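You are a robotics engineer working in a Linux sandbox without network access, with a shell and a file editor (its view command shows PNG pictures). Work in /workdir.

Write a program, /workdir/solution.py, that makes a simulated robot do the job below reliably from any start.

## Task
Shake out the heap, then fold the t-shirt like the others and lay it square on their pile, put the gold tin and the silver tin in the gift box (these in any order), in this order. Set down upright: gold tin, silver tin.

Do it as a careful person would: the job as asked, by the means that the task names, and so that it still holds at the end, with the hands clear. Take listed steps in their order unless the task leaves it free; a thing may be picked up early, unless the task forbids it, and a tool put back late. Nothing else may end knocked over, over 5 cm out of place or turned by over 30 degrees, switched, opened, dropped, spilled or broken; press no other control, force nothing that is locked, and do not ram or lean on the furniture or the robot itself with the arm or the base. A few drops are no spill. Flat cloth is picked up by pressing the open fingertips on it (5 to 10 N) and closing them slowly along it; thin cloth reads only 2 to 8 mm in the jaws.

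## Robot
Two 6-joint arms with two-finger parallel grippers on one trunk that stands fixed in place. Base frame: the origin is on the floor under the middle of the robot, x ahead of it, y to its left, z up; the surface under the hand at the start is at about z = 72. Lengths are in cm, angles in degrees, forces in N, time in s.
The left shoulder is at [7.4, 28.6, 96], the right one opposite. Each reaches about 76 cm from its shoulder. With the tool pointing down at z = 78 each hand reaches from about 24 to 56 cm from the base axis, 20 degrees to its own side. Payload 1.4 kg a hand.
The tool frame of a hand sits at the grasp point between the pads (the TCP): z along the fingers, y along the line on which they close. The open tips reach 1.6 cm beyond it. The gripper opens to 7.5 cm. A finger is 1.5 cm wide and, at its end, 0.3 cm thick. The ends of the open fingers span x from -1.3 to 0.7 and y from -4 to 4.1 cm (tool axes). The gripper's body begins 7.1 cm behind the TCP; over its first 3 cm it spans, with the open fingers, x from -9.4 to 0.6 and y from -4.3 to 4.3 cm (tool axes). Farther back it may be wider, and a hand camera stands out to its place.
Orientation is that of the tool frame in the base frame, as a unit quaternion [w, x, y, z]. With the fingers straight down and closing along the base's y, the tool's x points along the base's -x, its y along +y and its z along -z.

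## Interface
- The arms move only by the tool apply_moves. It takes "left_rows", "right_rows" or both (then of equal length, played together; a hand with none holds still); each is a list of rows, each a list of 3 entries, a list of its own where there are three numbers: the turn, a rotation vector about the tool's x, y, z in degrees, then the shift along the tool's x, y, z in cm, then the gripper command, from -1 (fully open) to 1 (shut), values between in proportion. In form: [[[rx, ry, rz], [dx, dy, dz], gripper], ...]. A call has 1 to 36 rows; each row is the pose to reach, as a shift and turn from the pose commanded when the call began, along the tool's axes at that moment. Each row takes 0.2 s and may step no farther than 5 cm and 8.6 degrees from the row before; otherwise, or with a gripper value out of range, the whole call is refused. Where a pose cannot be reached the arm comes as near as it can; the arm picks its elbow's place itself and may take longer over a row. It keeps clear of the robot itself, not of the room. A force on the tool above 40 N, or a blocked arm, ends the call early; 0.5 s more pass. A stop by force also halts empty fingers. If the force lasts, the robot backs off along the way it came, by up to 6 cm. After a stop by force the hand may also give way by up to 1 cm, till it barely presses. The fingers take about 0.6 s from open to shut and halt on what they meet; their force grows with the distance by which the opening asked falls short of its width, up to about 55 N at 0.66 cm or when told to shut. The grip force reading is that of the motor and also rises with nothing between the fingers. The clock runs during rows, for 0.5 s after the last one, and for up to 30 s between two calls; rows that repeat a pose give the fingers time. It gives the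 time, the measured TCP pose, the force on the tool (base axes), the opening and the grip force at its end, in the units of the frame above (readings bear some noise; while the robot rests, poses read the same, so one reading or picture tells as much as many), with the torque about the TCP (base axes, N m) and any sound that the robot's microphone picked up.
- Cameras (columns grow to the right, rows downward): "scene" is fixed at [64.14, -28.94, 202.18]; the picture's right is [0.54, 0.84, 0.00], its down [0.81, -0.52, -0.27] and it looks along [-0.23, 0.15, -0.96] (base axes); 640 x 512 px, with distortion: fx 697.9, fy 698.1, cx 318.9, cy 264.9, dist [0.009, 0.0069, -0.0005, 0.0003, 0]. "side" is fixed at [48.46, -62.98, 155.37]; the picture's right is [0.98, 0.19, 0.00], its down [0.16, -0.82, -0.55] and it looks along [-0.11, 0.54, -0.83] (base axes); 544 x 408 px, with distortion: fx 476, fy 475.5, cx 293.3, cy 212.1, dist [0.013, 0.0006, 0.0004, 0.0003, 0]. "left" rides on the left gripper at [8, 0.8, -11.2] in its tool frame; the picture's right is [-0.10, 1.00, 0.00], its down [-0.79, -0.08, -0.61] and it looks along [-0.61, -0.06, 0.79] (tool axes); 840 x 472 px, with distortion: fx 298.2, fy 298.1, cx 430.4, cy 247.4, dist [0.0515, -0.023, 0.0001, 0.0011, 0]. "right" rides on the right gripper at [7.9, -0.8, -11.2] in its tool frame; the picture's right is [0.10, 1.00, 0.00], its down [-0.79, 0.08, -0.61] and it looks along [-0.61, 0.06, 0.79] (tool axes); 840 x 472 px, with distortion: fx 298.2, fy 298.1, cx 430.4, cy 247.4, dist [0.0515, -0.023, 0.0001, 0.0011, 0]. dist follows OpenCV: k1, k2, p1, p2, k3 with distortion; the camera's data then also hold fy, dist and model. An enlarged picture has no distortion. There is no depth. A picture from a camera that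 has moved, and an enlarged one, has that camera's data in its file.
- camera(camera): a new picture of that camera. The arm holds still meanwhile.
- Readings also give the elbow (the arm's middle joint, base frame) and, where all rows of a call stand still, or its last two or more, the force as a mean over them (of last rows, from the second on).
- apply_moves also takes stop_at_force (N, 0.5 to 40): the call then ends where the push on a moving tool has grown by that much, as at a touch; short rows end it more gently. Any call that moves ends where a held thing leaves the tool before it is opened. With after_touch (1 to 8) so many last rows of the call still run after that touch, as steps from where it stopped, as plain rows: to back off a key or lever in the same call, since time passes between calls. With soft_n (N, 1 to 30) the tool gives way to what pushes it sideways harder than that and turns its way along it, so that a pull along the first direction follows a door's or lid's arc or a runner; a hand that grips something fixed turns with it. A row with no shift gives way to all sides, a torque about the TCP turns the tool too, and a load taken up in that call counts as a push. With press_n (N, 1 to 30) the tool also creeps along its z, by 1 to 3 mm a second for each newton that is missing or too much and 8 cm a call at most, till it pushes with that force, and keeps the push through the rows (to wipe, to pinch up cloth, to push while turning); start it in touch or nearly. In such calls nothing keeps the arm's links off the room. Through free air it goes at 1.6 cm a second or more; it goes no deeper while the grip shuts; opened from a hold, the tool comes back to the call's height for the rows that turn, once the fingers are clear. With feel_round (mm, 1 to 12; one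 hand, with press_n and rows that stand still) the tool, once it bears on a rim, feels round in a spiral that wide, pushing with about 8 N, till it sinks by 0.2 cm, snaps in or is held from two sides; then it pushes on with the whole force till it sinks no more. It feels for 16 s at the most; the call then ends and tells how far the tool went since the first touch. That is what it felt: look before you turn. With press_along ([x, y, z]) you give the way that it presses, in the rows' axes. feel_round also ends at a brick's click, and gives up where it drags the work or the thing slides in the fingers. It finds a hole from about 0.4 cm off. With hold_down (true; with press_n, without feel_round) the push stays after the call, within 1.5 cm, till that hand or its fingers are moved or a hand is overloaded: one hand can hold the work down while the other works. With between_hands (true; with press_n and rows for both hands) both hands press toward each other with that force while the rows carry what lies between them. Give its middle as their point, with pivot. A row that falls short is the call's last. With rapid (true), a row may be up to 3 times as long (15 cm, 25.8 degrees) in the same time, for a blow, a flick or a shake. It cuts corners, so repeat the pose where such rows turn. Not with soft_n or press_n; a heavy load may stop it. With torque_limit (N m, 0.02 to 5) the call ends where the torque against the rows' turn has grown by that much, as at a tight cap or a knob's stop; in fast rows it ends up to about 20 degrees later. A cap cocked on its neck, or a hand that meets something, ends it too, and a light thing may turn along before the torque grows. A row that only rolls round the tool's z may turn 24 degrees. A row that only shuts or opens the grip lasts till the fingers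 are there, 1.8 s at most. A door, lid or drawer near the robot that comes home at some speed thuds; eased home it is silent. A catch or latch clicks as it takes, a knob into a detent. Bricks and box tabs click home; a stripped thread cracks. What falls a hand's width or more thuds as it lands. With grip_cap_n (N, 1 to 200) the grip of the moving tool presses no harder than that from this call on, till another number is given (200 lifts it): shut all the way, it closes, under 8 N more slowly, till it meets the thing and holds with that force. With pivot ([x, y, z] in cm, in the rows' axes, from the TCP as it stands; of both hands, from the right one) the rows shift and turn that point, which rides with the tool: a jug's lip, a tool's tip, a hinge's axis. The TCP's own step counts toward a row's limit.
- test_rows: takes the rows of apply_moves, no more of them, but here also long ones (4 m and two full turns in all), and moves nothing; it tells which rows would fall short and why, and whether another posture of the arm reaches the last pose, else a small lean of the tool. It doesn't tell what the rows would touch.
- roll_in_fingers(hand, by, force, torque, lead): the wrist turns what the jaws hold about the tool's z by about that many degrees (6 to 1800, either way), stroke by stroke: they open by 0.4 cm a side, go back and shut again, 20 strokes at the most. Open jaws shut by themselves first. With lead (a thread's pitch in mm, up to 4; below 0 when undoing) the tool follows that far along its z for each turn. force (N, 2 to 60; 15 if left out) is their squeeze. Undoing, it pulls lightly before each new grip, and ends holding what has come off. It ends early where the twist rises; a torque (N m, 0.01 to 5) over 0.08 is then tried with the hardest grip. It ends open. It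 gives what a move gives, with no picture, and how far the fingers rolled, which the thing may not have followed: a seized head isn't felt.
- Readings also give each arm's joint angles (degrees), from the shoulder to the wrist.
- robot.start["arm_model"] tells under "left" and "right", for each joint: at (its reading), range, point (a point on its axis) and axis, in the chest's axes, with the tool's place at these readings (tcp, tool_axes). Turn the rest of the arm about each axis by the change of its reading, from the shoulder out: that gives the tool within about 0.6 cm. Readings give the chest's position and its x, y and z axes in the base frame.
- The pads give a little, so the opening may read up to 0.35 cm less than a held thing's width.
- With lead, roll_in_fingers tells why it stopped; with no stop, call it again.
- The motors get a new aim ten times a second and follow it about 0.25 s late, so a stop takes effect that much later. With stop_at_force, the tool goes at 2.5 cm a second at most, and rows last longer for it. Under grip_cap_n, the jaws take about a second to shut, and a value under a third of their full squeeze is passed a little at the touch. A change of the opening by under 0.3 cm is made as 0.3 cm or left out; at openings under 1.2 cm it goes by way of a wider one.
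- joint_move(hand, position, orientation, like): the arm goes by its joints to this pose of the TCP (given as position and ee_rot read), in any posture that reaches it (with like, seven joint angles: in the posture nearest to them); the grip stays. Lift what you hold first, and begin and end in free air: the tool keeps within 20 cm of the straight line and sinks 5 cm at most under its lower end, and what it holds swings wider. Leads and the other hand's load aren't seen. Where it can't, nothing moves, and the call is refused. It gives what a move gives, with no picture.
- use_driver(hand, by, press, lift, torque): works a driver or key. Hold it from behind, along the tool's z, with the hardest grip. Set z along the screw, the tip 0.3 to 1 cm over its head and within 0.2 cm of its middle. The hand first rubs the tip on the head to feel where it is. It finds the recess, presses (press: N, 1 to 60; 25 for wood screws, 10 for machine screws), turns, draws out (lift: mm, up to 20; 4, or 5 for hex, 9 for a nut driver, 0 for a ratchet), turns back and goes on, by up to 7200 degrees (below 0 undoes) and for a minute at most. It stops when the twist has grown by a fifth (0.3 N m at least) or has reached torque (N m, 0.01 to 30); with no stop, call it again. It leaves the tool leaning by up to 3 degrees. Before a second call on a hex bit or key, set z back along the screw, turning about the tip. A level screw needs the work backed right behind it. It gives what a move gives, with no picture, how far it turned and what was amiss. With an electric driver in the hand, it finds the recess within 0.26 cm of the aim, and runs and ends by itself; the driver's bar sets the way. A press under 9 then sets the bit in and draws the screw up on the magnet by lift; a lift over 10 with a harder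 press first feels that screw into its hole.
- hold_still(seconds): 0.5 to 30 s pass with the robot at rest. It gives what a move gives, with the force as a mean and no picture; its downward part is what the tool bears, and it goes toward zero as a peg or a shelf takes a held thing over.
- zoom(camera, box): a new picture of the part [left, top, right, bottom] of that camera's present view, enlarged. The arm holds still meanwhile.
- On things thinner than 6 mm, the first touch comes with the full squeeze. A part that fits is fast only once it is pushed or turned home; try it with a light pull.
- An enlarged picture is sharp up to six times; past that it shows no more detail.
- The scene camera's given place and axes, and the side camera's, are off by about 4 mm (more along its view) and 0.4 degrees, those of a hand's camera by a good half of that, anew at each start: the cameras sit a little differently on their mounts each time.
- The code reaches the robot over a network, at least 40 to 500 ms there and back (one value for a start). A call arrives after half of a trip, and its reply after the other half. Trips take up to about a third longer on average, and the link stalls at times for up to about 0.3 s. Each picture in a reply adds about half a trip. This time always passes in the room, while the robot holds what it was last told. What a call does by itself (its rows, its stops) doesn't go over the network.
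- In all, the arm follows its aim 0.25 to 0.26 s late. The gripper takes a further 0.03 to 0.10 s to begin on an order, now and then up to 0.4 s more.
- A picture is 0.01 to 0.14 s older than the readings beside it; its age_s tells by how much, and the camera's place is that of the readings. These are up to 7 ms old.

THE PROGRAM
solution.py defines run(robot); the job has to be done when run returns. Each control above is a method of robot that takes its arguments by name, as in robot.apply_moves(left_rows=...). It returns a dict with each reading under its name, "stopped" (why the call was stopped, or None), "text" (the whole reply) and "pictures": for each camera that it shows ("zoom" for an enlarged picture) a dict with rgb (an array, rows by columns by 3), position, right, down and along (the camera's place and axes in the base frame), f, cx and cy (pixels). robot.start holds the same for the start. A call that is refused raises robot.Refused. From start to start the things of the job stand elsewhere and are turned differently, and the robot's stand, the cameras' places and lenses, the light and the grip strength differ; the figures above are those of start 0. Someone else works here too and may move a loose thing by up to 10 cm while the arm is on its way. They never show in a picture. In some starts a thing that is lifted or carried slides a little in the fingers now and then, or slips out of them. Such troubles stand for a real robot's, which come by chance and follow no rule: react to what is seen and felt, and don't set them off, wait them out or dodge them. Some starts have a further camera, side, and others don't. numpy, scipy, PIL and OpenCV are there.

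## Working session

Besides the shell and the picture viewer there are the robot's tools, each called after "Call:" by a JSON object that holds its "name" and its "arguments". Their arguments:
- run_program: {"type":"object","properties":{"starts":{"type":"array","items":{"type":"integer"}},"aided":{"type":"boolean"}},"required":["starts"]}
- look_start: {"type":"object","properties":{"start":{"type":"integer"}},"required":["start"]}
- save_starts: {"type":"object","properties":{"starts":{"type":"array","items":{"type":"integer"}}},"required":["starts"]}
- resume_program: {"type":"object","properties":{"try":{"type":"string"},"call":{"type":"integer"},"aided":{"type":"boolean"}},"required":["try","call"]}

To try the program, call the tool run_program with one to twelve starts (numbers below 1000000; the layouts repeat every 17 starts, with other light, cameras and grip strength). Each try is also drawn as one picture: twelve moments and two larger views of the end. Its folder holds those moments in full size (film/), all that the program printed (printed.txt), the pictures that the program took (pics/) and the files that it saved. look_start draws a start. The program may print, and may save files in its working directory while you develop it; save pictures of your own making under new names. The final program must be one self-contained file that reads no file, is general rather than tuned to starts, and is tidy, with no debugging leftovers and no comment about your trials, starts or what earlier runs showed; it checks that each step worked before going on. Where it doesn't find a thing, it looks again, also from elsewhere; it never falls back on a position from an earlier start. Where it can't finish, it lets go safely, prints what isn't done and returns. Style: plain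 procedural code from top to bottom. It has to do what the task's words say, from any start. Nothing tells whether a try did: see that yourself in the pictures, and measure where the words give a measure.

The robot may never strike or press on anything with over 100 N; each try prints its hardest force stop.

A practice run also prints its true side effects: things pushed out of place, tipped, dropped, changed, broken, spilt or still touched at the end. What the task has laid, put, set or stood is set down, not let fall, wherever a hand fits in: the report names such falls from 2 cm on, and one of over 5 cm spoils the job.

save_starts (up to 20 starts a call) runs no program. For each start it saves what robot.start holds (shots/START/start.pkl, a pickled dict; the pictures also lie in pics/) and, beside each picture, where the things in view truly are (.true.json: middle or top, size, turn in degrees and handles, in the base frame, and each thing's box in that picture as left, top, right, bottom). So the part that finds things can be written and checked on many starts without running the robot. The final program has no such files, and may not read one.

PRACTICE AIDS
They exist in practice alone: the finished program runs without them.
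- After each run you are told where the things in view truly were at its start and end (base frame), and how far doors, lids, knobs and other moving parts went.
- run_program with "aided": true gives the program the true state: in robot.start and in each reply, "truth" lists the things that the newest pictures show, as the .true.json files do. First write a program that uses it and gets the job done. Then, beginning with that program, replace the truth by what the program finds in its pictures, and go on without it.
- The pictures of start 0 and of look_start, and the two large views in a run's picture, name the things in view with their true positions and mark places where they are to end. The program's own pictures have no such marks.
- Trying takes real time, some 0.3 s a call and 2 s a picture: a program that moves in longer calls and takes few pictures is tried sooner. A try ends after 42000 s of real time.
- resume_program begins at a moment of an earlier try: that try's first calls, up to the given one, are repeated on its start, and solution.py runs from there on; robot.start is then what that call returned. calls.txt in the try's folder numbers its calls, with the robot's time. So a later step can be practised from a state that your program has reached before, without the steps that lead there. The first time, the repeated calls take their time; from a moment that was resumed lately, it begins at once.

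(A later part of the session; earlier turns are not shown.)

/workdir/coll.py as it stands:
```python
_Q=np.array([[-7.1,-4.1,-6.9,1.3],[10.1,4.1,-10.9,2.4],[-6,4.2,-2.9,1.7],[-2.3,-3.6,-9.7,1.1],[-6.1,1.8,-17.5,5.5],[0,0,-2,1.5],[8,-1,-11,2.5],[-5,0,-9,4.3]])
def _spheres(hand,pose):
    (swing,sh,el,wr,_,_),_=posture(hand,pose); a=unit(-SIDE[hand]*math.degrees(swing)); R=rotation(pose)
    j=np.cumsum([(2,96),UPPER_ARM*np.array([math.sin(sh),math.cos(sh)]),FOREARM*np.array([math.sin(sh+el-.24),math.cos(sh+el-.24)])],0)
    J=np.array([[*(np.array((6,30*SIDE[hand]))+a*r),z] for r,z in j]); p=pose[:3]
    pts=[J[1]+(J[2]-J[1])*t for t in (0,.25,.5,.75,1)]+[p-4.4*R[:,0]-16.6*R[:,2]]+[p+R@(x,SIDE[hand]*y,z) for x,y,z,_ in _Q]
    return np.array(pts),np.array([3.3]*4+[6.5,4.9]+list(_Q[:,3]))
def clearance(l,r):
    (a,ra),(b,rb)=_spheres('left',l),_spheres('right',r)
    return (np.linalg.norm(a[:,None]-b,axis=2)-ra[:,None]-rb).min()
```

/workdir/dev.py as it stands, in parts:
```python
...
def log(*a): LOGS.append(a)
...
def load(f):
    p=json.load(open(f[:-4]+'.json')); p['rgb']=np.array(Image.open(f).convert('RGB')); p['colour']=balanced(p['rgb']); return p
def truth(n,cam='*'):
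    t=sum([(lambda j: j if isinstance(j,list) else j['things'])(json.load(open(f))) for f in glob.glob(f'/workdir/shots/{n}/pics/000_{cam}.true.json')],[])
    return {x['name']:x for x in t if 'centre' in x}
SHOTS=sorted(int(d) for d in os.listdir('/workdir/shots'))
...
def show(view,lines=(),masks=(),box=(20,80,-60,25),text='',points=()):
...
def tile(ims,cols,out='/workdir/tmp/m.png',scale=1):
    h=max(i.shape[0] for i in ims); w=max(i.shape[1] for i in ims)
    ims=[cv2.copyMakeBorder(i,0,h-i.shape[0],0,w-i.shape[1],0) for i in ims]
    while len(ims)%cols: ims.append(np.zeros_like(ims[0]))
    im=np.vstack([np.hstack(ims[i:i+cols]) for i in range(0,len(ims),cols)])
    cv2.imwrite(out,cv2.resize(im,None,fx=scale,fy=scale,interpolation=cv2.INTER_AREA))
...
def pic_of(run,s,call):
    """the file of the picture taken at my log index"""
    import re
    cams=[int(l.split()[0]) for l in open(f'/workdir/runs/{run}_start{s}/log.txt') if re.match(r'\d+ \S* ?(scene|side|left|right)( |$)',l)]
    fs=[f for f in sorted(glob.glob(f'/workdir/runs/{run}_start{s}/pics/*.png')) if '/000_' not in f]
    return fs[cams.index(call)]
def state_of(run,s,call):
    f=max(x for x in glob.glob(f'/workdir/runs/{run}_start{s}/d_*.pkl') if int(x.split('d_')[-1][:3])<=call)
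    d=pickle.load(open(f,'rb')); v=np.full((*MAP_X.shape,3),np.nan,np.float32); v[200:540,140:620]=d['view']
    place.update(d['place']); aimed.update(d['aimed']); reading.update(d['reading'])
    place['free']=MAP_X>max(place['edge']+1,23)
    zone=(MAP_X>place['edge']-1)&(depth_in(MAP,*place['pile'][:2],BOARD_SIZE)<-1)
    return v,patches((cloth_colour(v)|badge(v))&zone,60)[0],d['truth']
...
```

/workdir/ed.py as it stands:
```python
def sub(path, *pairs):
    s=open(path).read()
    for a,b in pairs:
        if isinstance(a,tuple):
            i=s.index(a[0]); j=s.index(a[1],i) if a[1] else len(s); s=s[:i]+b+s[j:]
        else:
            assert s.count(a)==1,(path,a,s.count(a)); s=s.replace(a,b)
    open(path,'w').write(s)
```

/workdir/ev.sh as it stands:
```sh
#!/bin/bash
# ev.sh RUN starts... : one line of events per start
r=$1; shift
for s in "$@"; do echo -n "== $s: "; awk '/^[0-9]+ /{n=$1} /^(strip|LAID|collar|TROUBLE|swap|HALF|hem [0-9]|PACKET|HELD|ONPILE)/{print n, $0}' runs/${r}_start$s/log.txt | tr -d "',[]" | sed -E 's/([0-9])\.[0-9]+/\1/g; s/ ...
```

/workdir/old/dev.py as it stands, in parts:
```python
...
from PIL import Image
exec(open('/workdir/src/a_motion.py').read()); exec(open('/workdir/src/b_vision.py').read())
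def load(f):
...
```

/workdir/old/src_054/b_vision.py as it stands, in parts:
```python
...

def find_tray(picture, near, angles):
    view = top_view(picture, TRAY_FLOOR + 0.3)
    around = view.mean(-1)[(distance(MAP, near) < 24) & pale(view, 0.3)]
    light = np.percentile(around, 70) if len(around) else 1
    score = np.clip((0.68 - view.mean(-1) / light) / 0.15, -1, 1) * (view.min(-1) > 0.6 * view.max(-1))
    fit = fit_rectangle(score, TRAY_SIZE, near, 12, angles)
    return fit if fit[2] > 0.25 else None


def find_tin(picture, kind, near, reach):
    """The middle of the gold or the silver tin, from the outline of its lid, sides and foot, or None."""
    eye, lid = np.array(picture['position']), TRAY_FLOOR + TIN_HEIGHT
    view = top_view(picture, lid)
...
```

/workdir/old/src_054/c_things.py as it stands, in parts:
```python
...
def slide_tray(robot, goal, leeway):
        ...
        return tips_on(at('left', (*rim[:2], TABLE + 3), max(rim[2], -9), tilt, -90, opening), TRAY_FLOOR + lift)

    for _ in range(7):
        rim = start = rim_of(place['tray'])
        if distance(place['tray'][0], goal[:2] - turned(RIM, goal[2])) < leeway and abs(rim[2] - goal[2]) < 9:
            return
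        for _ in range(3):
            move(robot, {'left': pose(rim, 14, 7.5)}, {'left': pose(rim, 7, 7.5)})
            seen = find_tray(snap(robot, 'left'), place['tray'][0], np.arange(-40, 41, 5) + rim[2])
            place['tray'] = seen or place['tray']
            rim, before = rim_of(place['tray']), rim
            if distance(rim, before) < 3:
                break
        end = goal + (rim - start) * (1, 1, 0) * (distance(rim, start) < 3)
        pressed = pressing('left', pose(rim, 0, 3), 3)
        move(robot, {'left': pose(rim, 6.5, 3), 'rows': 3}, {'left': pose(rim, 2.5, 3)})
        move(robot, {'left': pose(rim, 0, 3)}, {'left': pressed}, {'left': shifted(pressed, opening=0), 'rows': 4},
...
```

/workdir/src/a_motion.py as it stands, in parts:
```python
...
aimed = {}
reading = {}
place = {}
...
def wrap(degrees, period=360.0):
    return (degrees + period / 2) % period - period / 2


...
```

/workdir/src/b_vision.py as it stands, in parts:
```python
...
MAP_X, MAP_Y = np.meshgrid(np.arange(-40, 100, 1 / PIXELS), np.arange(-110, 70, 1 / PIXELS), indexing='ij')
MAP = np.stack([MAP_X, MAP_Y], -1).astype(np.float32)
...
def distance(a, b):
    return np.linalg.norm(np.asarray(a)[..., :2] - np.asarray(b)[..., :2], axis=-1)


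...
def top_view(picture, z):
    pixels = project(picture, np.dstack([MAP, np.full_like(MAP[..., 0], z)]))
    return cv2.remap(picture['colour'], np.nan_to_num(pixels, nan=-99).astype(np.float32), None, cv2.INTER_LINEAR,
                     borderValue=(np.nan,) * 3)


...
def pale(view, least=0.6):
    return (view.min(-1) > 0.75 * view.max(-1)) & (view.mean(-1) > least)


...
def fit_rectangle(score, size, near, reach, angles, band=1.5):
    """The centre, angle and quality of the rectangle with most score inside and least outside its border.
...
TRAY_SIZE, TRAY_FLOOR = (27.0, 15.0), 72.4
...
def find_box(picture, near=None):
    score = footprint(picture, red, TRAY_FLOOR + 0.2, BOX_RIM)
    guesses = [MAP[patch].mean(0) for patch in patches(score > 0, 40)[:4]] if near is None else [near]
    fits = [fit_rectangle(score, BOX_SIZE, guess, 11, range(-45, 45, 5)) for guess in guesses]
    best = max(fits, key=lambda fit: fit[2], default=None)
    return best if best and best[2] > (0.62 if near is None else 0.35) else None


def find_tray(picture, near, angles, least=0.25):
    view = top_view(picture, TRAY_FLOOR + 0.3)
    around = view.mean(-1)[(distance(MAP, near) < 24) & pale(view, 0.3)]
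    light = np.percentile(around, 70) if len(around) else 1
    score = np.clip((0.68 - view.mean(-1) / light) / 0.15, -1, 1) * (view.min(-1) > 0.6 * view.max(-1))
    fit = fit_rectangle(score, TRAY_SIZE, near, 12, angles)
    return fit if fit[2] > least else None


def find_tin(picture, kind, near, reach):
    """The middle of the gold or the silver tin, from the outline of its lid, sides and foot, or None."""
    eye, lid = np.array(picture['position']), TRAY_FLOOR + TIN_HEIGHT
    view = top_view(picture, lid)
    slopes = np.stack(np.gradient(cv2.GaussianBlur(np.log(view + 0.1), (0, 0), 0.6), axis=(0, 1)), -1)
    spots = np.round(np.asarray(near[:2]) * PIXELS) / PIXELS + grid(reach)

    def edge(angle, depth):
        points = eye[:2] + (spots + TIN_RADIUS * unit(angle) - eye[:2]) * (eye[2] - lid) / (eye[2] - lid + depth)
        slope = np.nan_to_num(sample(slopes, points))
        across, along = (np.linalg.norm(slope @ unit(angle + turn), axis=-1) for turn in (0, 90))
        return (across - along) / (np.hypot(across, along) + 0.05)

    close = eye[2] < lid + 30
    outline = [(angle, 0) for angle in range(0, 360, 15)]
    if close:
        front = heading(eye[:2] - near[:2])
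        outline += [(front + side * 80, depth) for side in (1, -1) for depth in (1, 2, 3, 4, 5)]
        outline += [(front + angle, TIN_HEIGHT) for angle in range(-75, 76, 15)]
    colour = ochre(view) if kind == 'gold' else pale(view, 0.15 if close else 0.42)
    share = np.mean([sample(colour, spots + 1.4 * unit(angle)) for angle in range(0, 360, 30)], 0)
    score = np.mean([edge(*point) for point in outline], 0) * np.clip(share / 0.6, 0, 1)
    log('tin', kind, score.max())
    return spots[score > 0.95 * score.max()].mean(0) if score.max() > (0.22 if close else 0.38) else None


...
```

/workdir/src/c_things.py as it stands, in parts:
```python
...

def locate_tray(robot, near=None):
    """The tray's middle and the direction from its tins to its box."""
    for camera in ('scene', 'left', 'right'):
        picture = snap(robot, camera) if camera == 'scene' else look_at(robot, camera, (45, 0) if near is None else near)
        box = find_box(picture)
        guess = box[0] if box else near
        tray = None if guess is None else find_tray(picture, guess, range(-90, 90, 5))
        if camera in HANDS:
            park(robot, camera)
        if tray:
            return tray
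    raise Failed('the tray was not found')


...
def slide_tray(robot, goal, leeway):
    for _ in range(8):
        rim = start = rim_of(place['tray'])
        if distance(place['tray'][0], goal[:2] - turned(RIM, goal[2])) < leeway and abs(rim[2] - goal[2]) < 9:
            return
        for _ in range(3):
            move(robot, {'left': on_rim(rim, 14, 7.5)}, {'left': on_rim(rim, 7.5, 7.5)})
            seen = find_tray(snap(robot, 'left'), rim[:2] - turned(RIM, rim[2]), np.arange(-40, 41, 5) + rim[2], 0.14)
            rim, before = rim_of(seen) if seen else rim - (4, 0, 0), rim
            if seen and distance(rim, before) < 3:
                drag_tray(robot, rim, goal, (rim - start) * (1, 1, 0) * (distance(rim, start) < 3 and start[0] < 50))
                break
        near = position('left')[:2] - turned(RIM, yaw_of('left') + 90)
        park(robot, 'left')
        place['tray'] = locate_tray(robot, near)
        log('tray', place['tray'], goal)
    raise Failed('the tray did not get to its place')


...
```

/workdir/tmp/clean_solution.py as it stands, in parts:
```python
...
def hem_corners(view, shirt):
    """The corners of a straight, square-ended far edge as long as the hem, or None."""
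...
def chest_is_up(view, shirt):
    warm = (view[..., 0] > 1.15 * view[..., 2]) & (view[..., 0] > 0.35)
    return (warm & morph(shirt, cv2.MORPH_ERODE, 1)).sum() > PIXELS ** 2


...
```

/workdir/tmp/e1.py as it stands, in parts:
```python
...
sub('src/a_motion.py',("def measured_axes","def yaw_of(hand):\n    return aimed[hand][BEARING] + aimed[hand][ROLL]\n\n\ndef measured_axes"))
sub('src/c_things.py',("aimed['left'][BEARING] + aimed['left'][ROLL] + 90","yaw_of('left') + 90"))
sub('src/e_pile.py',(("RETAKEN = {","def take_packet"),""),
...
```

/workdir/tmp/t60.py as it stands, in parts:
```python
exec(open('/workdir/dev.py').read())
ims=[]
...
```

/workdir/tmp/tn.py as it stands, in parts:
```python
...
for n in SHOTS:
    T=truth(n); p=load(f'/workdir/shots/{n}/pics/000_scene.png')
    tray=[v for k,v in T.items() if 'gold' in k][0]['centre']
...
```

View /workdir/tmp/m.png

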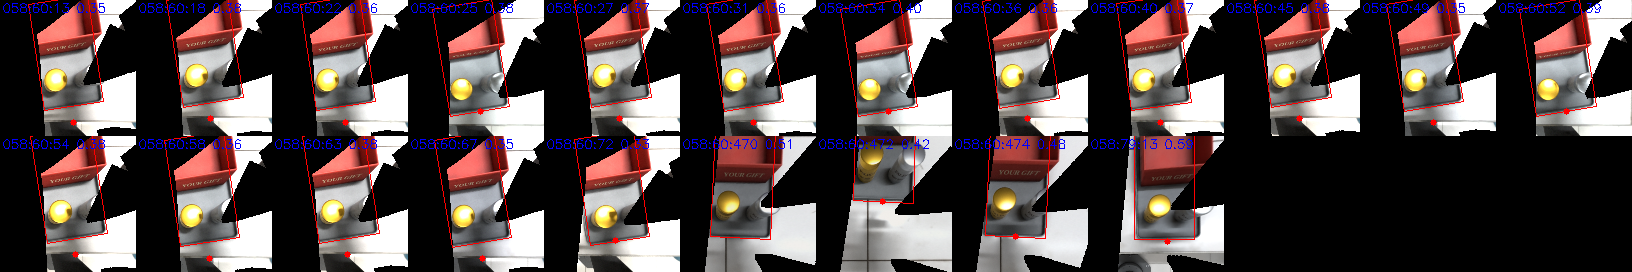

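```bash
cd /workdir && python3 - <<'E'
from ed import sub
sub('src/b_vision.py',(("def find_tray(","def find_tin("),'''def find_tray(picture, near, angles):
    """The tray is grey and has a dark line along its rim."""
    view = top_view(picture, TRAY_FLOOR + 0.3)
    shade = view.mean(-1)
    light = np.percentile(np.append(shade[(distance(MAP, near) < 24) & pale(view, 0.3)], 1), 70)
    line = 1 - shade / cv2.morphologyEx(np.nan_to_num(shade) + 0.01, cv2.MORPH_CLOSE, np.ones((7, 7)))
    score = (np.clip((0.68 - shade / light) / 0.15, -1, 1) + 5 * line) * (view.min(-1) > 0.6 * view.max(-1))
    fit = fit_rectangle(score, TRAY_SIZE, near, 12, angles)
    return fit if fit[2] > 0.27 else None


'''))
sub('src/c_things.py',("np.arange(-40, 41, 5) + rim[2], 0.14)","np.arange(-40, 41, 5) + rim[2])"),
 ("if seen and distance(rim, before) < 3:","if seen and min(distance(rim, before), distance(rim, start)) < 3:"))
exec(open('/workdir/dev.py').read())
o=[]
for n in SHOTS:
    p=load(f'shots/{n}/pics/000_scene.png'); t=[v for k,v in truth(n).items() if 'tray' in k]
    if not t: continue
    t=t[0]; f=find_tray(p,np.array(t['centre'][:2])+(5,0),range(-90,90,5))
    o.append('%d:%s'%(n,None if not f else '%.1f/%.0f/%.2f'%(distance(f[0],t['centre']),wrap(f[1]-t['yaw'],90),f[2])))
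print(' '.join(o))
o=[]
for d in sorted(glob.glob('runs/05[48]_start*')):
    run,s=d[5:].split('_start')
    L=open(d+'/log.txt').read().split('\n')
    for i,l in enumerate(L):
        if 'locate_tray' in l and ' scene' in l and L[i+1].startswith('tray'):
            p=load(pic_of(run,s,int(l.split()[0]))); old=eval(L[i+1][5:].split('] [')[0]+']'); b=find_box(p)
            f=find_tray(p,b[0] if b else np.array(old[0]),range(-90,90,5)); o.append('%s:%s'%(s,None if not f else '%.1f/%.0f/%.2f'%(distance(f[0],old[0]),f[1]-old[1],f[2])))
print(' '.join(o))
E
```

```text
0:0.4/-0/1.20 1:0.7/0/0.61 2:0.3/-1/0.70 3:0.9/0/0.90 4:0.9/0/1.02 5:1.4/-0/0.94 6:1.0/-0/0.72 7:0.5/0/1.29 8:1.6/0/1.03 9:0.3/0/0.96 10:0.7/0/0.76 11:1.0/0/0.98 12:0.9/0/0.77 13:0.6/-0/0.91 14:1.2/0/0.88 15:0.1/0/0.92 16:1.6/-0/0.76 17:0.5/-0/0.98 18:0.6/0/0.98 19:1.0/-2/0.91 21:1.2/0/0.88 24:0.7/0/1.04 25:0.4/0/1.00 26:0.5/0/0.49 28:1.5/0/1.00 29:0.2/2/0.54 30:1.1/0/1.06 31:0.2/0/1.06 33:0.8/-0/0.81 34:0.6/-0/0.89 35:0.5/-1/0.69 36:0.1/0/1.00 37:0.3/-0/1.07 38:0.5/0/0.93
51:0.0/0/0.72 51:0.0/-0/1.06 52:0.2/0/0.62 53:0.1/-0/0.67 56:0.1/0/1.14 56:0.0/0/1.19 58:0.2/0/0.68 62:0.1/-0/0.80 62:0.1/0/1.09 57:0.1/0/0.69 57:0.1/-0/0.83 59:0.0/0/1.01 60:0.1/0/0.97 60:0.1/0/0.98 60:0.1/0/0.98 60:0.1/0/0.98 60:0.1/0/0.98 60:0.1/0/0.98 60:0.0/0/0.78 60:0.0/0/0.97 61:0.2/0/0.58 65:0.2/0/0.52 65:0.0/0/1.11 66:0.0/0/0.96 72:0.1/0/0.67 79:0.0/-0/0.64 80:0.3/0/0.59 80:0.2/0/0.94
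```

```bash
cd /workdir && python3 - <<'E'
import glob,re
for d in sorted(glob.glob('runs/05[048]_start*')):
    L=[l for l in open(d+'/log.txt').read().split('\n')]
    for i,l in enumerate(L):
        if re.match(r'\d+ pinch',l):
            for h,w in re.findall(r' ([lr]) [-\d.,]+ e\S+ \d+° F\S+ w([\d.]+)',l):
                if 0.04<float(w)<0.17:
                    nxt=[w2 for x in L[i+1:i+40] for h2,w2 in re.findall(r' ([lr]) [-\d.,]+ e\S+ \d+° F\S+ w([\d.]+)',x) if h2==h][:7]
                    ev=next((x for x in L[i+1:] if x.startswith(('LAID','strip','TROUBLE','HALF','PACKET','HELD'))),'')
                    print(d[5:],l.split()[0],l.split()[1][6:],h,w,' '.join(nxt),ev[:50])
E
W=1100 ./ev.sh 058 54 61 64 69 72 79
```

```text
050_start35 245 take_tip r 0.05 2.94 2.94 7.45 2.97 0.22 0.22 0.19 
050_start36 221 take_tip l 0.09 0.07 0.07 0.07 0.07 0.07 0.07 0.07 LAID 52.25 ['S3:1', 'S2:2']
050_start39 225 take_tip r 0.16 0.16 0.16 0.16 0.16 0.16 0.16 0.16 LAID 52.39 ['S3:2', 'S2:2']
050_start41 190 take_tip r 0.15 0.15 0.15 0.15 0.15 0.15 0.15 0.11 LAID 53.85 ['S3:2', 'S2:3']
054_start58 360 turn_over l 0.14 0.14 0.14 0.14 3.03 3.06 3.06 7.45 HALF [57.2, -13.8] 20.52 32.3 [22.38, 24.5, 24.75]
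058_start60 116 take_tip r 0.07 0.07 0.07 0.07 0.07 0.08 0.07 0.07 LAID 50.05 ['S2:4', 'S3:4']
058_start72 238 take_side_line l 0.14 0.10 0.10 0.10 0.10 0.10 0.10 0.10 PACKET [48.0, -2.3] -94.87 print -95.47 along -9.8
058_start79 92 take_tip l 0.10 0.10 0.10 0.10 0.10 0.10 0.10 0.10 LAID 32.6 ['H1:33', 'H1:2']
== 54: 33 st 30 S2:14 H0:0|44 st 45 H0:2 S3:12|55 L 44 S2:14 H0:2|76 L 37 S3:12 H1:7|92 L 32 H0:11 H1:7|92 collar 49 -9 1|111 swap S3:1|118 swap S2:6|130 L 39 S2:8 S3:2|148 L 32 H1:3 H0:6|148 collar 56 -12 7|152 hem 61 34 -14 179 {left: 59 -12 right: 59 -12}|159 HALF 40 -14 178 33 17 17 16|159 !! fold across shirt is crooked|171 st 45 H0:8 S2:0|182 st 46 S2:1 S3:6|194 L 48 S3:6 S2:1|212 L 32 H0:2 H1:3|212 collar 59 -12 0|231 swap S3:2|238 swap S2:6|251 L 43 S2:2 S3:3|269 L 32 H1:2 H0:3|269 collar 58 -10 0|273 hem 60 35 -10 181 {left: 61 -10 right: 60 -10}|280 HALF 39 -9 180 36 24 18 17|280 !! fold across shirt is crooked|292 st 48 S3:2 S2:1|303 st 46 S2:1 H0:5|315 L 51 H0:3 S2:1|324 !! a move was cut short|333 st 50 S2:1 H0:6|344 st 47 H0:5 S2:13|355 L 47 S2:11 H0:5
== 61: 29 st 32 H1:13 S3:1|40 st 47 S3:2 S2:2|52 L 50 S2:2 S3:2|70 L 32 H1:2 H0:3|70 collar 58 -11 0|74 hem 58 34 -13 184 {left: 59 -11 right: 56 -11}|80 HALF 37 -10 171 31 22 23 21|92 HALF 56 -6 19 33 23 25 23|111 PACKET 45 1 -106 print -110 along -11 16 near -12 far 6 fill 85 cr|113 !! folded shirt is not square|124 st 46 S3:13 H0:2|135 st 44 H0:2 S2:3|147 L 47 S2:17 H0:1|163 L 32 S2:18 S3:2|163 collar 53 -10 5|181 swap H1:4|188 swap H0:5|198 L 30 H0:9 H1:2|216 L 47 S3:22 H1:2|234 L 52 S3:3 H1:3|252 L 53 S3:2 S2:3|270 L 32 H0:3 H1:3|270 collar 59 -13 0|288 swap S3:2|295 swap S2:1|308 L 43 S2:1 S3:2|326 L 32 H1:2 H0:4|326 collar 59 -11 0|330 hem 59 35 -11 180 {left: 60 -11 right: 59 -11}|336 HALF 40 -9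 174 32 22 23 22|348 HALF 56 -6 18 34 22 25 22|367 PACKET 43 -0 -106 print -107 along -11 15 near -11 far 8 fill 89 c|418 PACKET 43 -0 -106 print -107 along -11 15 near -11 far 8 fill 86 c
== 64: 33 st 27 H1:9 S2:1|44 st 48 S2:1 H0:8|55 L 49 H0:8 S2:1|64 !! a move was cut short|73 st 49 S2:1 S3:2|84 st 47 H0:6 S2:8|95 L 48 S2:6 H0:6|111 L 41 S2:8 H1:5|128 L 53 S3:8 H1:6|144 L 40 S3:8 H0:5|162 L 51 S2:5 H0:6|170 !! hem was not found|179 st 46 S3:11 H1:0|190 st 47 H1:2 S3:15|202 L 51 S3:12 H1:2|219 L 46 S3:16 H0:6|234 L 32 H1:10 H0:6|234 collar 55 -12 52|239 L 32 H1:10 H0:6|239 collar 54 -12 47|244 L 32 H1:10 H0:6|244 collar 53 -13 42|249 L 32 H1:10 H0:6|249 collar 54 -12 43|249 !! shirt did not open out|258 st 48 H0:6 S2:15|269 st 46 S3:15 H1:5|281 L 50 H0:11 S2:15|298 L 47 H0:13 S2:13|313 L 32 H0:15 H1:13|313 collar 52 -15 13|332 swap S3:17|339 swap S2:13|349 L 31 H1:19 S3:12|358 !! a move was cut short|367 st 48 H0:12 S2:5|378 st 44 S2:3 H1:9|390 L 47 H0:12 S2:3
== 69: 33 st 40 S2:16 H0:2|44 st 44 H0:5 S2:3|56 L 45 S2:3 H0:5|73 L 48 S2:8 H0:6|90 L 43 S2:9 S3:3|108 L 32 H1:2 H0:3|108 collar 61 -13 2|112 hem 61 37 -13 176 {left: 61 -13 right: 64 -13}|119 HALF 43 -13 180 30 22 24 23|132 HALF 58 -7 17 33 24 26 24|152 PACKET 46 0 -87 print -84 along -12 15 near -13 far 10 fill 79 cre|154 !! folded shirt is not square|166 st 49 S3:12 H1:1|177 st 49 H1:2 S3:1|189 L 52 S3:2 H1:2|207 L 52 S3:2 S2:4|225 L 32 H0:3 H1:3|225 collar 60 -16 0|244 swap S3:4|251 swap S2:13|263 L 36 S2:11 S3:2|281 L 32 H1:3 H0:4|281 collar 58 -15 0|285 hem 59 34 -15 179 {left: 60 -15 right: 60 -15}|292 HALF 40 -16 182 34 22 23 23|305 HALF 58 -9 16 35 23 24 23|325 PACKET 46 -0 -102 print -104 along -10 15 near -12 far 6 fill 87 c|382 PACKET 46 -0 -102 print -104 along -10 14 near -12 far 6 fill 88 c|397 HELD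 0 -1 -5 -1 -0 by 2 -3 0 22 word 11|403 HELD -0 -0 10 -0 -0 by 1 -2 2 22 word 11|409 HELD 1 1 -9 3 -0 by 2 -1 -2 22 word 13|415 HELD -0 -1 5 -1 -0 by 1 -3 2 23 word 12|422 ONPILE -1 -0 3 out 1 1 0 -1 -0 crease 0|422 !! shirt does not lie neat on pile
== 72: 30 st 25 H0:14 S3:6|40 st 45 S3:4 H1:1|52 L 50 H1:6 S3:6|68 L 42 S2:6 S3:5|92 L 32 H1:5 H0:4|92 collar 57 -17 0|96 hem 57 34 -16 177 {left: 56 -17 right: 58 -17}|102 HALF 40 -15 188 39 21 22 22|114 HALF 56 -8 23 31 22 24 22|133 PACKET 49 -2 -102 print -102 along -9 15 near -13 far 5 fill 82 cr|135 !! folded shirt is not square|145 st 29 H0:5 S2:11|155 st 34 S2:16 S3:4|165 st 45 S3:4 H1:1|177 L 50 H1:3 S3:4|194 L 47 S2:4 S3:4|212 L 32 H1:4 H0:4|212 collar 57 -17 0|216 hem 57 33 -17 176 {left: 57 -17 right: 60 -17}|222 HALF 39 -18 185 34 21 23 24|234 HALF 56 -6 21 32 22 24 21|253 PACKET 48 -2 -94 print -95 along -9 14 near -14 far 4 fill 78 crea|254 !! folded shirt is not square|264 st 25 H0:7 H1:13|274 st 29 H1:16 S3:3|284 st 46 S3:3 S2:1|295 L 49 S2:3 S3:2|319 L 32 H1:7 H0:4|319 collar 59 -15 5|323 hem 59 35 -13 178 {left: 58 -15 right: 59 -15}|329 HALF 41 -11 179 34 21 23 22|341 HALF 54 -13 15 39 17 26 24|342 !! fold across shirt is crooked|352 st 48 S3:2 H1:1|362 st 47 H1:2 S3:4|373 L 51 S3:5 H1:2
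== 79: 30 st 22 H1:7 S3:14|40 st 44 S3:17 H1:7|51 L 46 H1:12 S3:19|68 L 45 H1:12 S2:2|85 L 48 S3:6 S2:3|102 L 32 H1:33 H1:2|102 collar 65 -20 433|106 L 32 H1:32 H1:2|106 collar 64 -20 428|110 L 32 H1:32 H1:2|110 collar 64 -20 421|114 L 32 H1:33 H1:2|114 collar 64 -20 418|114 !! shirt did not open out|122 st 53 H1:4 S3:1|132 st 49 S3:2 H1:1|143 L 52 H1:3 S3:2|160 L 50 S2:4 S3:2|184 L 32 H1:4 H0:3|184 collar 61 -17 0|188 hem 61 37 -17 177 {left: 61 -17 right: 63 -17}|194 HALF 43 -14 182 34 22 23 24|206 HALF 57 -10 18 35 23 23 22|225 PACKET 48 0 -100 print -96 along -9 15 near -13 far 7 fill 84 crea|303 PACKET 48 0 -100 print -96 along -9 15 near -13 far 7 fill 84 crea|318 HELD 1 2 -3 2 0 by 3 -3 0 22 word 13|324 HELD -1 -0 7 0 -0 by 2 -5 1 23 word 9|330 HELD 1 0 -2 -0 -1 by 3 -4 -2 21 word 12|336 HELD -0 -0 4 1 0 by 2 -4 -0 23 word 12|343 ONPILE -1 -1 7 out 2 1 2 -0 -0 crease 10|343 !! shirt does not lie neat on pile|428 st 40 S2:9 H0:5|438 st 46 H0:4 S2:13|449 L 47 S3:17 H0:3|466 L 48 S2:2 H0:3|482 L 50 S2:2 S3:3
```

```bash
cd /workdir && python3 - <<'E'
exec(open('/workdir/dev.py').read())
import re
for d in sorted(glob.glob('runs/05[048]_start*')+glob.glob('runs/04[89]_start*')):
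    run,s=d[5:].split('_start')
    L=open(d+'/log.txt').read().split('\n'); n=0; o=[]
    for i,l in enumerate(L):
        if re.match(r'\d+ ',l): n=int(l.split()[0])
        if l.startswith('collar'):
            try: v,sh,t=state_of(run,s,n)
            except Exception as e: continue
            f=float(l.split()[-1]); h=hem_corners(v,sh); up=chest_is_up(v,sh); top=float(l.split()[1][1:-1])
            o.append('%d:%.0f/%.0f%s%s%s'%(n,top,f,'U'*int(up),' HEM' if h else '',' '+''.join(re.findall(r"'(\S+?)'",L[i-1])) if f>12 or h else ''))
    if any('H' in x or 'S' in x for x in o): print(run,s,' | '.join(o))
E
grep -h -B3 "TROUBLE a move" runs/058_start*/log.txt | cut -c1-250 | grep -v "^--" | head -50
```

```text
048 10 196:49/16 S3:3S2:9 | 201:50/12 S3:3S2:10 | 206:49/8 | 270:63/0
048 11 93:57/0U | 114:60/7 | 195:59/0U | 216:60/12 H1:3H0:3 | 221:60/8 | 299:64/0U | 320:62/12 H1:4H0:2 | 325:61/4
048 4 103:62/9U | 125:59/3 HEM H1:2H0:4
048 7 77:60/0U | 99:63/27 H1:4H0:5 | 104:62/27 H1:4H0:5 | 153:60/1U | 175:57/0 | 274:60/0U | 296:59/0
054 52 108:50/1 HEM S2:3S3:4 | 112:49/1 | 116:49/1 | 120:50/2 | 165:60/0 | 220:62/1 | 321:61/25 H1:3H0:3 | 325:60/11
054 58 87:58/0U | 141:55/0 HEM H1:3H0:1 | 289:60/0U | 345:57/6
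058 64 234:55/53 H1:10H0:6 | 239:54/47 H1:10H0:6 | 244:54/42 H1:10H0:6 | 249:54/44 H1:10H0:6 | 313:52/14U H0:15H1:13
058 79 102:66/433 H1:33H1:2 | 106:64/428 H1:32H1:2 | 110:65/421 H1:32H1:2 | 114:64/418 H1:33H1:2 | 184:62/0
058 80 84:57/0 | 295:58/0 HEM H1:3H0:3
323 pinch<take_tip t=614/7881 l 47.9,-3.1,76.3,-37,18,0 e-0.4,0.3,-1.2 4° F2,-3,-0 w0.26
324 carry<pull_taut t=617/7928 l 48.0,7.0,123.0,-29,64,17 e0.5,-3.7,-0.5 6° F-0,-0,-1 w0.26 | r 48.0,-28.0,123.0,3,58,9 e-0.6,0.2,-0.5 1° F-1,0,-3 w0.36
    TEXT  left hand out of reach, approached as far as the arm can: row 12 (row 12: the arm can't take that pose from this posture; short by 1.7 cm and 2.0 degrees)
TROUBLE a move was cut short
63 pinch<take_tip t=119/1368 l 46.8,-0.2,76.4,-38,12,0 e-0.2,0.4,-1.7 4° F2,-1,-0 w0.17
64 carry<pull_taut t=122/1403 l 48.0,4.2,123.0,-32,66,20 e0.4,-3.4,0.1 5° F-0,0,-1 w0.17 | r 48.0,-34.2,123.0,-6,58,18 e0.5,-0.7,-0.3 0° F-1,1,-2 w0.23
    TEXT  left hand out of reach, approached as far as the arm can: row 11 (row 11: the arm can't take that pose from this posture; short by 1.1 cm and 1.0 degrees)
TROUBLE a move was cut short
357 pinch<take_tip t=635/8267 r 50.3,-20.6,76.4,12,0,0 e-0.6,-0.0,-1.2 2° F3,-0,0 w0.17
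358 carry<pull_taut t=638/8312 l 48.0,1.0,123.0,-35,68,23 e0.9,-3.7,-2.2 7° F-1,-1,-1 w0.20 | r 48.0,-31.0,123.0,-1,58,13 e0.7,0.6,0.6 1° F-1,-0,-0 w0.17
    TEXT  left hand out of reach, approached as far as the arm can: row 11 (row 11: the arm can't take that pose from this posture; short by 1.3 cm and 2.0 degrees)
TROUBLE a move was cut short
```

```bash
cd /workdir && for d in runs/054_start* runs/058_start*; do grep -H -E "^(HELD|ONPILE|take packet|PACKET)" $d/log.txt | sed 's/runs\///; s/_start/:/; s/\/log.txt//' | tr -d "',[]{}" | awk '{k=$1$2$3} {print}' ; done | sed -E 's/([0-9]\.[0-9])[0-9]+/\1/g' | cut -c1-130
```

```text
054:51:PACKET 44.5 3.9 -107.5 print -112.0 along -10.1 14.2 near -10.9 far 7.1 fill 90.3 crease 0.0
054:51:PACKET 44.5 3.9 -107.9 print -111.9 along -10.0 14.3 near -10.9 far 7.2 fill 90.1 crease 0.0
054:51:HELD -0.8 2.2 4.5 1.5 2.2 by 0.0 0.0 0 20 crease 7.1
054:51:HELD -0.1 -0.4 5.5 0.0 0.0 by -1.5 -1.1 -2.2 21.4 crease 6.1
054:51:ONPILE -0.7 1.1 2.9 out 0.6 -1.2 -1.5 -0.8 0.0 crease 0.3
054:52:PACKET 46.7 5.5 -109.0 print -101.0 along -11.3 16.8 near -12.8 far 12.1 fill 79.6 crease 0.0
054:52:PACKET 46.8 6.1 -99.5 print -99.5 along -10.0 15.5 near -11.6 far 8.2 fill 88.7 crease 0.0
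054:52:PACKET 46.8 6.1 -99.4 print -99.4 along -10.0 15.4 near -11.7 far 8.2 fill 88.8 crease 0.0
054:52:HELD -0.6 0.1 10.9 -1.0 0.2 by 0.0 0.0 0 20 crease 5.3
054:52:HELD 0.8 0.2 3.1 2.8 0.5 by 0.1 -0.5 -5.4 21.6 crease 6.2
054:53:PACKET 45.6 4.4 -106.6 print -100.6 along -10.6 15.4 near -10.9 far 9.9 fill 90.1 crease 0.0
054:53:PACKET 45.6 4.4 -106.0 print -100.5 along -10.5 15.4 near -11.0 far 9.9 fill 90.0 crease 0.0
054:53:HELD 0.0 0.0 -0.0 -0.5 0.5 by 0.0 0.0 0 20 crease 4.9
054:53:ONPILE 0.7 0.3 4.3 out 2.6 -1.2 -2.2 -3.5 0.2 crease 5.8
054:56:PACKET 43.5 2.8 -112.4 print -113.4 along -9.8 14.8 near -10.5 far 9.3 fill 90.2 crease 0.0
054:56:PACKET 43.5 2.8 -111.9 print -112.9 along -9.8 14.7 near -10.6 far 9.3 fill 86.6 crease 0.0
054:56:HELD -0.5 2.0 6.4 1.5 2.0 by 0.0 0.0 0 20 crease 14.5
054:56:HELD -0.8 0.4 1.9 1.5 0.2 by -1.2 -1.2 -3.2 21.4 crease 8.8
054:56:ONPILE -0.9 1.4 1.1 out 1.2 -1.8 -1.0 1.0 0.0 crease 0.0
054:58:PACKET 45.7 -1.8 -113.8 print -120.3 along -8.9 16.2 near -15.5 far 6.7 fill 78.9 crease 1.9
054:58:PACKET 45.4 -1.2 -112.2 print -111.2 along -8.2 16.1 near -11.4 far 7.6 fill 92.1 crease 3.6
054:58:PACKET 45.4 -1.2 -112.3 print -111.3 along -8.3 16.1 near -11.5 far 7.6 fill 91.5 crease 3.1
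054:58:HELD -0.4 -1.9 1.7 -1.2 0.2 by 0.0 0.0 0 20 crease 5.6
054:58:HELD 0.1 0.1 -2.0 -3.0 0.8 by 1.6 0.1 -0.8 18.7 crease 6.6
058:57:PACKET 43.8 0.8 -103.7 print -105.9 along -9.3 15.3 near -11.7 far 12.0 fill 84.9 crease 0.0
058:57:PACKET 43.8 0.8 -104.6 print -105.8 along -9.5 15.4 near -11.5 far 12.0 fill 83.8 crease 0.0
058:57:take packet -8.7 left: -9.3 right: -11.5
058:57:HELD 0.6 -0.3 0.6 2.0 0.5 by 3.5 -1.4 0 21.2 word 11.5
058:57:HELD -0.5 -0.2 2.7 0.8 -0.5 by 3.0 -1.2 -0.3 18.7 word 10.9
058:57:ONPILE -0.8 -1.6 5.9 out 1.4 -0.8 1.2 -0.2 -0.5 crease 0.0
058:59:PACKET 45.6 -2.3 -103.6 print -102.8 along -10.4 14.8 near -11.1 far 9.2 fill 91.4 crease 0.0
058:59:PACKET 45.6 -2.3 -103.5 print -102.7 along -10.5 14.8 near -11.2 far 9.3 fill 90.7 crease 0.0
058:59:take packet -10.5 left: -10.1 right: -11.1
058:59:HELD 1.0 -0.3 0.2 -1.5 -0.5 by 1.6 -1.6 0 21.5 word 11.6
058:59:HELD -0.7 1.1 3.9 2.2 0.2 by 0.9 -1.4 -0.1 22.6 word 12.7
058:59:HELD -0.4 -0.1 -0.3 0.5 -0.5 by 1.4 -2.3 -2.0 22.5 word 11.2
058:59:ONPILE -1.0 -0.7 2.3 out 0.9 0.0 0.5 0.0 -1.0 crease 0.0
058:60:PACKET 45.7 1.4 -107.7 print -108.8 along -11.6 12.4 near -13.8 far 7.3 fill 85.6 crease 1.1
058:60:PACKET 45.7 2.3 -108.1 print -108.5 along -9.2 14.9 near -10.8 far 7.6 fill 90.1 crease 0.0
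058:60:PACKET 45.7 2.3 -108.2 print -108.6 along -9.2 14.9 near -10.8 far 7.6 fill 90.1 crease 0.0
058:60:take packet -9.1 left: -10.8 right: -10.5
058:60:HELD -0.5 1.5 -8.1 -1.5 -1.0 by 3.0 -1.7 0 21.6 word 13.1
058:60:HELD -0.7 -0.1 -2.0 -1.5 -1.2 by 3.4 -2.8 4.0 23.0 word 13.1
058:60:HELD -0.3 -0.3 1.4 -1.5 -0.8 by 3.9 -2.8 5.0 23.0 word 12.6
058:60:HELD -0.4 -0.4 3.0 -1.8 -0.8 by 4.1 -2.5 4.3 23.0 word 12.5
058:60:ONPILE -0.0 -0.9 4.1 out 1.5 -0.5 -0.5 -2.2 -1.2 crease 0.0
058:61:PACKET 45.5 1.1 -106.3 print -110.3 along -11.5 16.6 near -12.3 far 6.4 fill 85.7 crease 0.0
058:61:PACKET 43.5 -0.3 -106.1 print -107.4 along -11.4 15.1 near -11.8 far 8.3 fill 89.5 crease 0.0
058:61:PACKET 43.5 -0.3 -106.2 print -107.4 along -11.4 15.1 near -11.7 far 8.3 fill 86.6 crease 0.0
058:61:take packet -10.9 left: -10.8 right: -11.3
058:65:PACKET 45.0 3.3 -109.3 print -108.4 along -10.5 14.8 near -10.6 far 10.3 fill 88.6 crease 0.0
058:65:PACKET 45.0 3.3 -109.4 print -108.4 along -10.5 14.8 near -10.6 far 10.3 fill 88.5 crease 0.0
058:65:take packet -10.5 left: -10.6 right: -10.2
058:65:HELD -0.4 0.2 3.6 0.5 0.2 by 1.7 -1.4 0 21.2 word 12.8
058:65:ONPILE -0.7 0.4 0.8 out 1.3 -0.8 -0.8 0.0 0.0 crease 0.0
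058:66:PACKET 45.3 0.2 -115.8 print -114.3 along -10.1 14.8 near -11.5 far 7.9 fill 92.2 crease 0.0
058:66:PACKET 45.3 0.2 -115.9 print -114.3 along -10.1 14.7 near -11.5 far 7.9 fill 92.3 crease 0.0
058:66:take packet -9.9 left: -11.7 right: -11.3
058:66:HELD 0.5 -0.6 13.3 -0.5 0.0 by 2.3 -2.6 0 22.9 word 11.3
058:66:HELD -0.3 1.1 4.3 1.0 -0.2 by 1.9 -2.1 -6.0 22.4 word 11.8
058:66:ONPILE -0.8 0.7 -1.6 out 1.4 -1.0 0.2 0.8 -0.5 crease 0.0
058:69:PACKET 46.9 0.1 -87.2 print -84.5 along -12.2 15.1 near -13.9 far 10.0 fill 79.0 crease 0.0
058:69:PACKET 46.6 -0.6 -102.8 print -104.4 along -10.7 15.3 near -12.0 far 6.7 fill 87.4 crease 0.0
058:69:PACKET 46.6 -0.6 -102.7 print -104.4 along -10.7 14.9 near -12.0 far 6.7 fill 88.2 crease 0.0
058:69:take packet -9.7 left: -12.1 right: -12.0
058:69:HELD 0.9 -1.3 -5.6 -1.2 -0.2 by 2.4 -3.1 0 22.9 word 11.7
058:69:HELD -0.3 -0.4 10.3 -0.8 -0.8 by 1.8 -2.1 2.8 22.0 word 11.9
058:69:HELD 1.3 1.6 -9.2 3.0 -0.5 by 2.0 -1.8 -2.3 22.5 word 13.1
058:69:HELD -0.8 -1.0 5.3 -1.0 -0.2 by 1.0 -3.0 2.2 23.0 word 12.0
058:69:ONPILE -1.7 -0.6 3.4 out 1.9 1.8 0.2 -1.2 -0.2 crease 0.0
058:72:PACKET 49.3 -2.1 -102.8 print -102.2 along -9.2 15.8 near -13.9 far 5.5 fill 82.5 crease 0.0
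058:72:PACKET 48.0 -2.3 -94.8 print -95.4 along -9.8 14.7 near -14.1 far 4.7 fill 78.9 crease 0.0
058:79:PACKET 48.3 0.0 -100.3 print -96.3 along -9.1 15.4 near -13.0 far 7.7 fill 84.8 crease 0.4
058:79:PACKET 48.3 0.0 -100.4 print -96.4 along -9.1 15.4 near -13.0 far 7.7 fill 84.6 crease 0.6
058:79:take packet -9.1 left: -11.1 right: -13.1
058:79:HELD 1.3 2.7 -3.6 2.0 0.8 by 3.0 -3.1 0 22.9 word 13.1
058:79:HELD -1.5 -0.9 7.7 0.2 -0.2 by 2.0 -5.2 1.8 23.0 word 9.5
058:79:HELD 1.1 0.6 -2.3 -0.2 -1.0 by 3.1 -4.5 -2.0 21.5 word 12.6
058:79:HELD -0.4 -0.1 4.8 1.0 0.5 by 2.3 -4.9 -0.8 23.0 word 12.5
058:79:ONPILE -1.0 -1.2 7.5 out 2.3 1.8 2.2 -0.2 -0.2 crease 10.3
058:80:PACKET 46.4 5.3 -105.6 print -107.7 along -10.0 15.5 near -11.8 far 8.6 fill 88.8 crease 0.0
058:80:PACKET 46.4 5.3 -105.7 print -107.8 along -10.0 18.1 near -11.8 far 8.6 fill 80.1 crease 0.0
058:80:PACKET 44.2 4.7 -112.6 print -113.0 along -10.7 15.0 near -11.7 far 8.2 fill 89.0 crease 0.2
058:80:PACKET 44.2 4.7 -112.7 print -113.0 along -10.7 15.2 near -11.7 far 8.2 fill 88.4 crease 0.3
058:80:take packet -10.1 left: -11.6 right: -11.0
058:80:HELD -0.7 0.4 2.7 -0.8 0.0 by 2.1 -2.3 0 22.6 word 12.7
058:80:ONPILE -0.8 0.6 1.8 out 1.4 1.2 -0.2 -0.8 0.0 crease 0.0
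```

```bash
cd /workdir && cat > tmp/hl.py <<'E'
exec(open('/workdir/dev.py').read())
import re
def raw(run,s,call):
    f=max(x for x in glob.glob(f'/workdir/runs/{run}_start{s}/d_*.pkl') if int(x.split('d_')[-1][:3])<=call)
    d=pickle.load(open(f,'rb')); v=np.full((*MAP_X.shape,3),np.nan,np.float32); v[200:540,140:620]=d['view']
    place.update(d['place']); aimed.update(d['aimed']); reading.update(d['reading']); return v,d['truth']
def events(run,s,keys):
    n=0
    for l in open(f'/workdir/runs/{run}_start{s}/log.txt'):
        if re.match(r'\d+ ',l): n=int(l.split()[0])
        if l.startswith(keys): yield n,l
if __name__=='__main__':
  ims=[]
  for s in map(int,sys.argv[2:]):
    for n,l in events(sys.argv[1],s,('HELD','ONPILE')):
        v,t=raw(sys.argv[1],s,n); c=np.round(place['pile'][0]).astype(int)
        ims.append(cv2.resize(show(v**.7,box=(c[0]-17,c[0]+17,c[1]-17,c[1]+17),text=f'{s}:{n} '+l.split(']')[1].split()[0]),None,fx=2,fy=2,interpolation=cv2.INTER_CUBIC))
  tile(ims,6)
E
python3 tmp/hl.py 058 66 69 79 60
```

```text
(no output)
```

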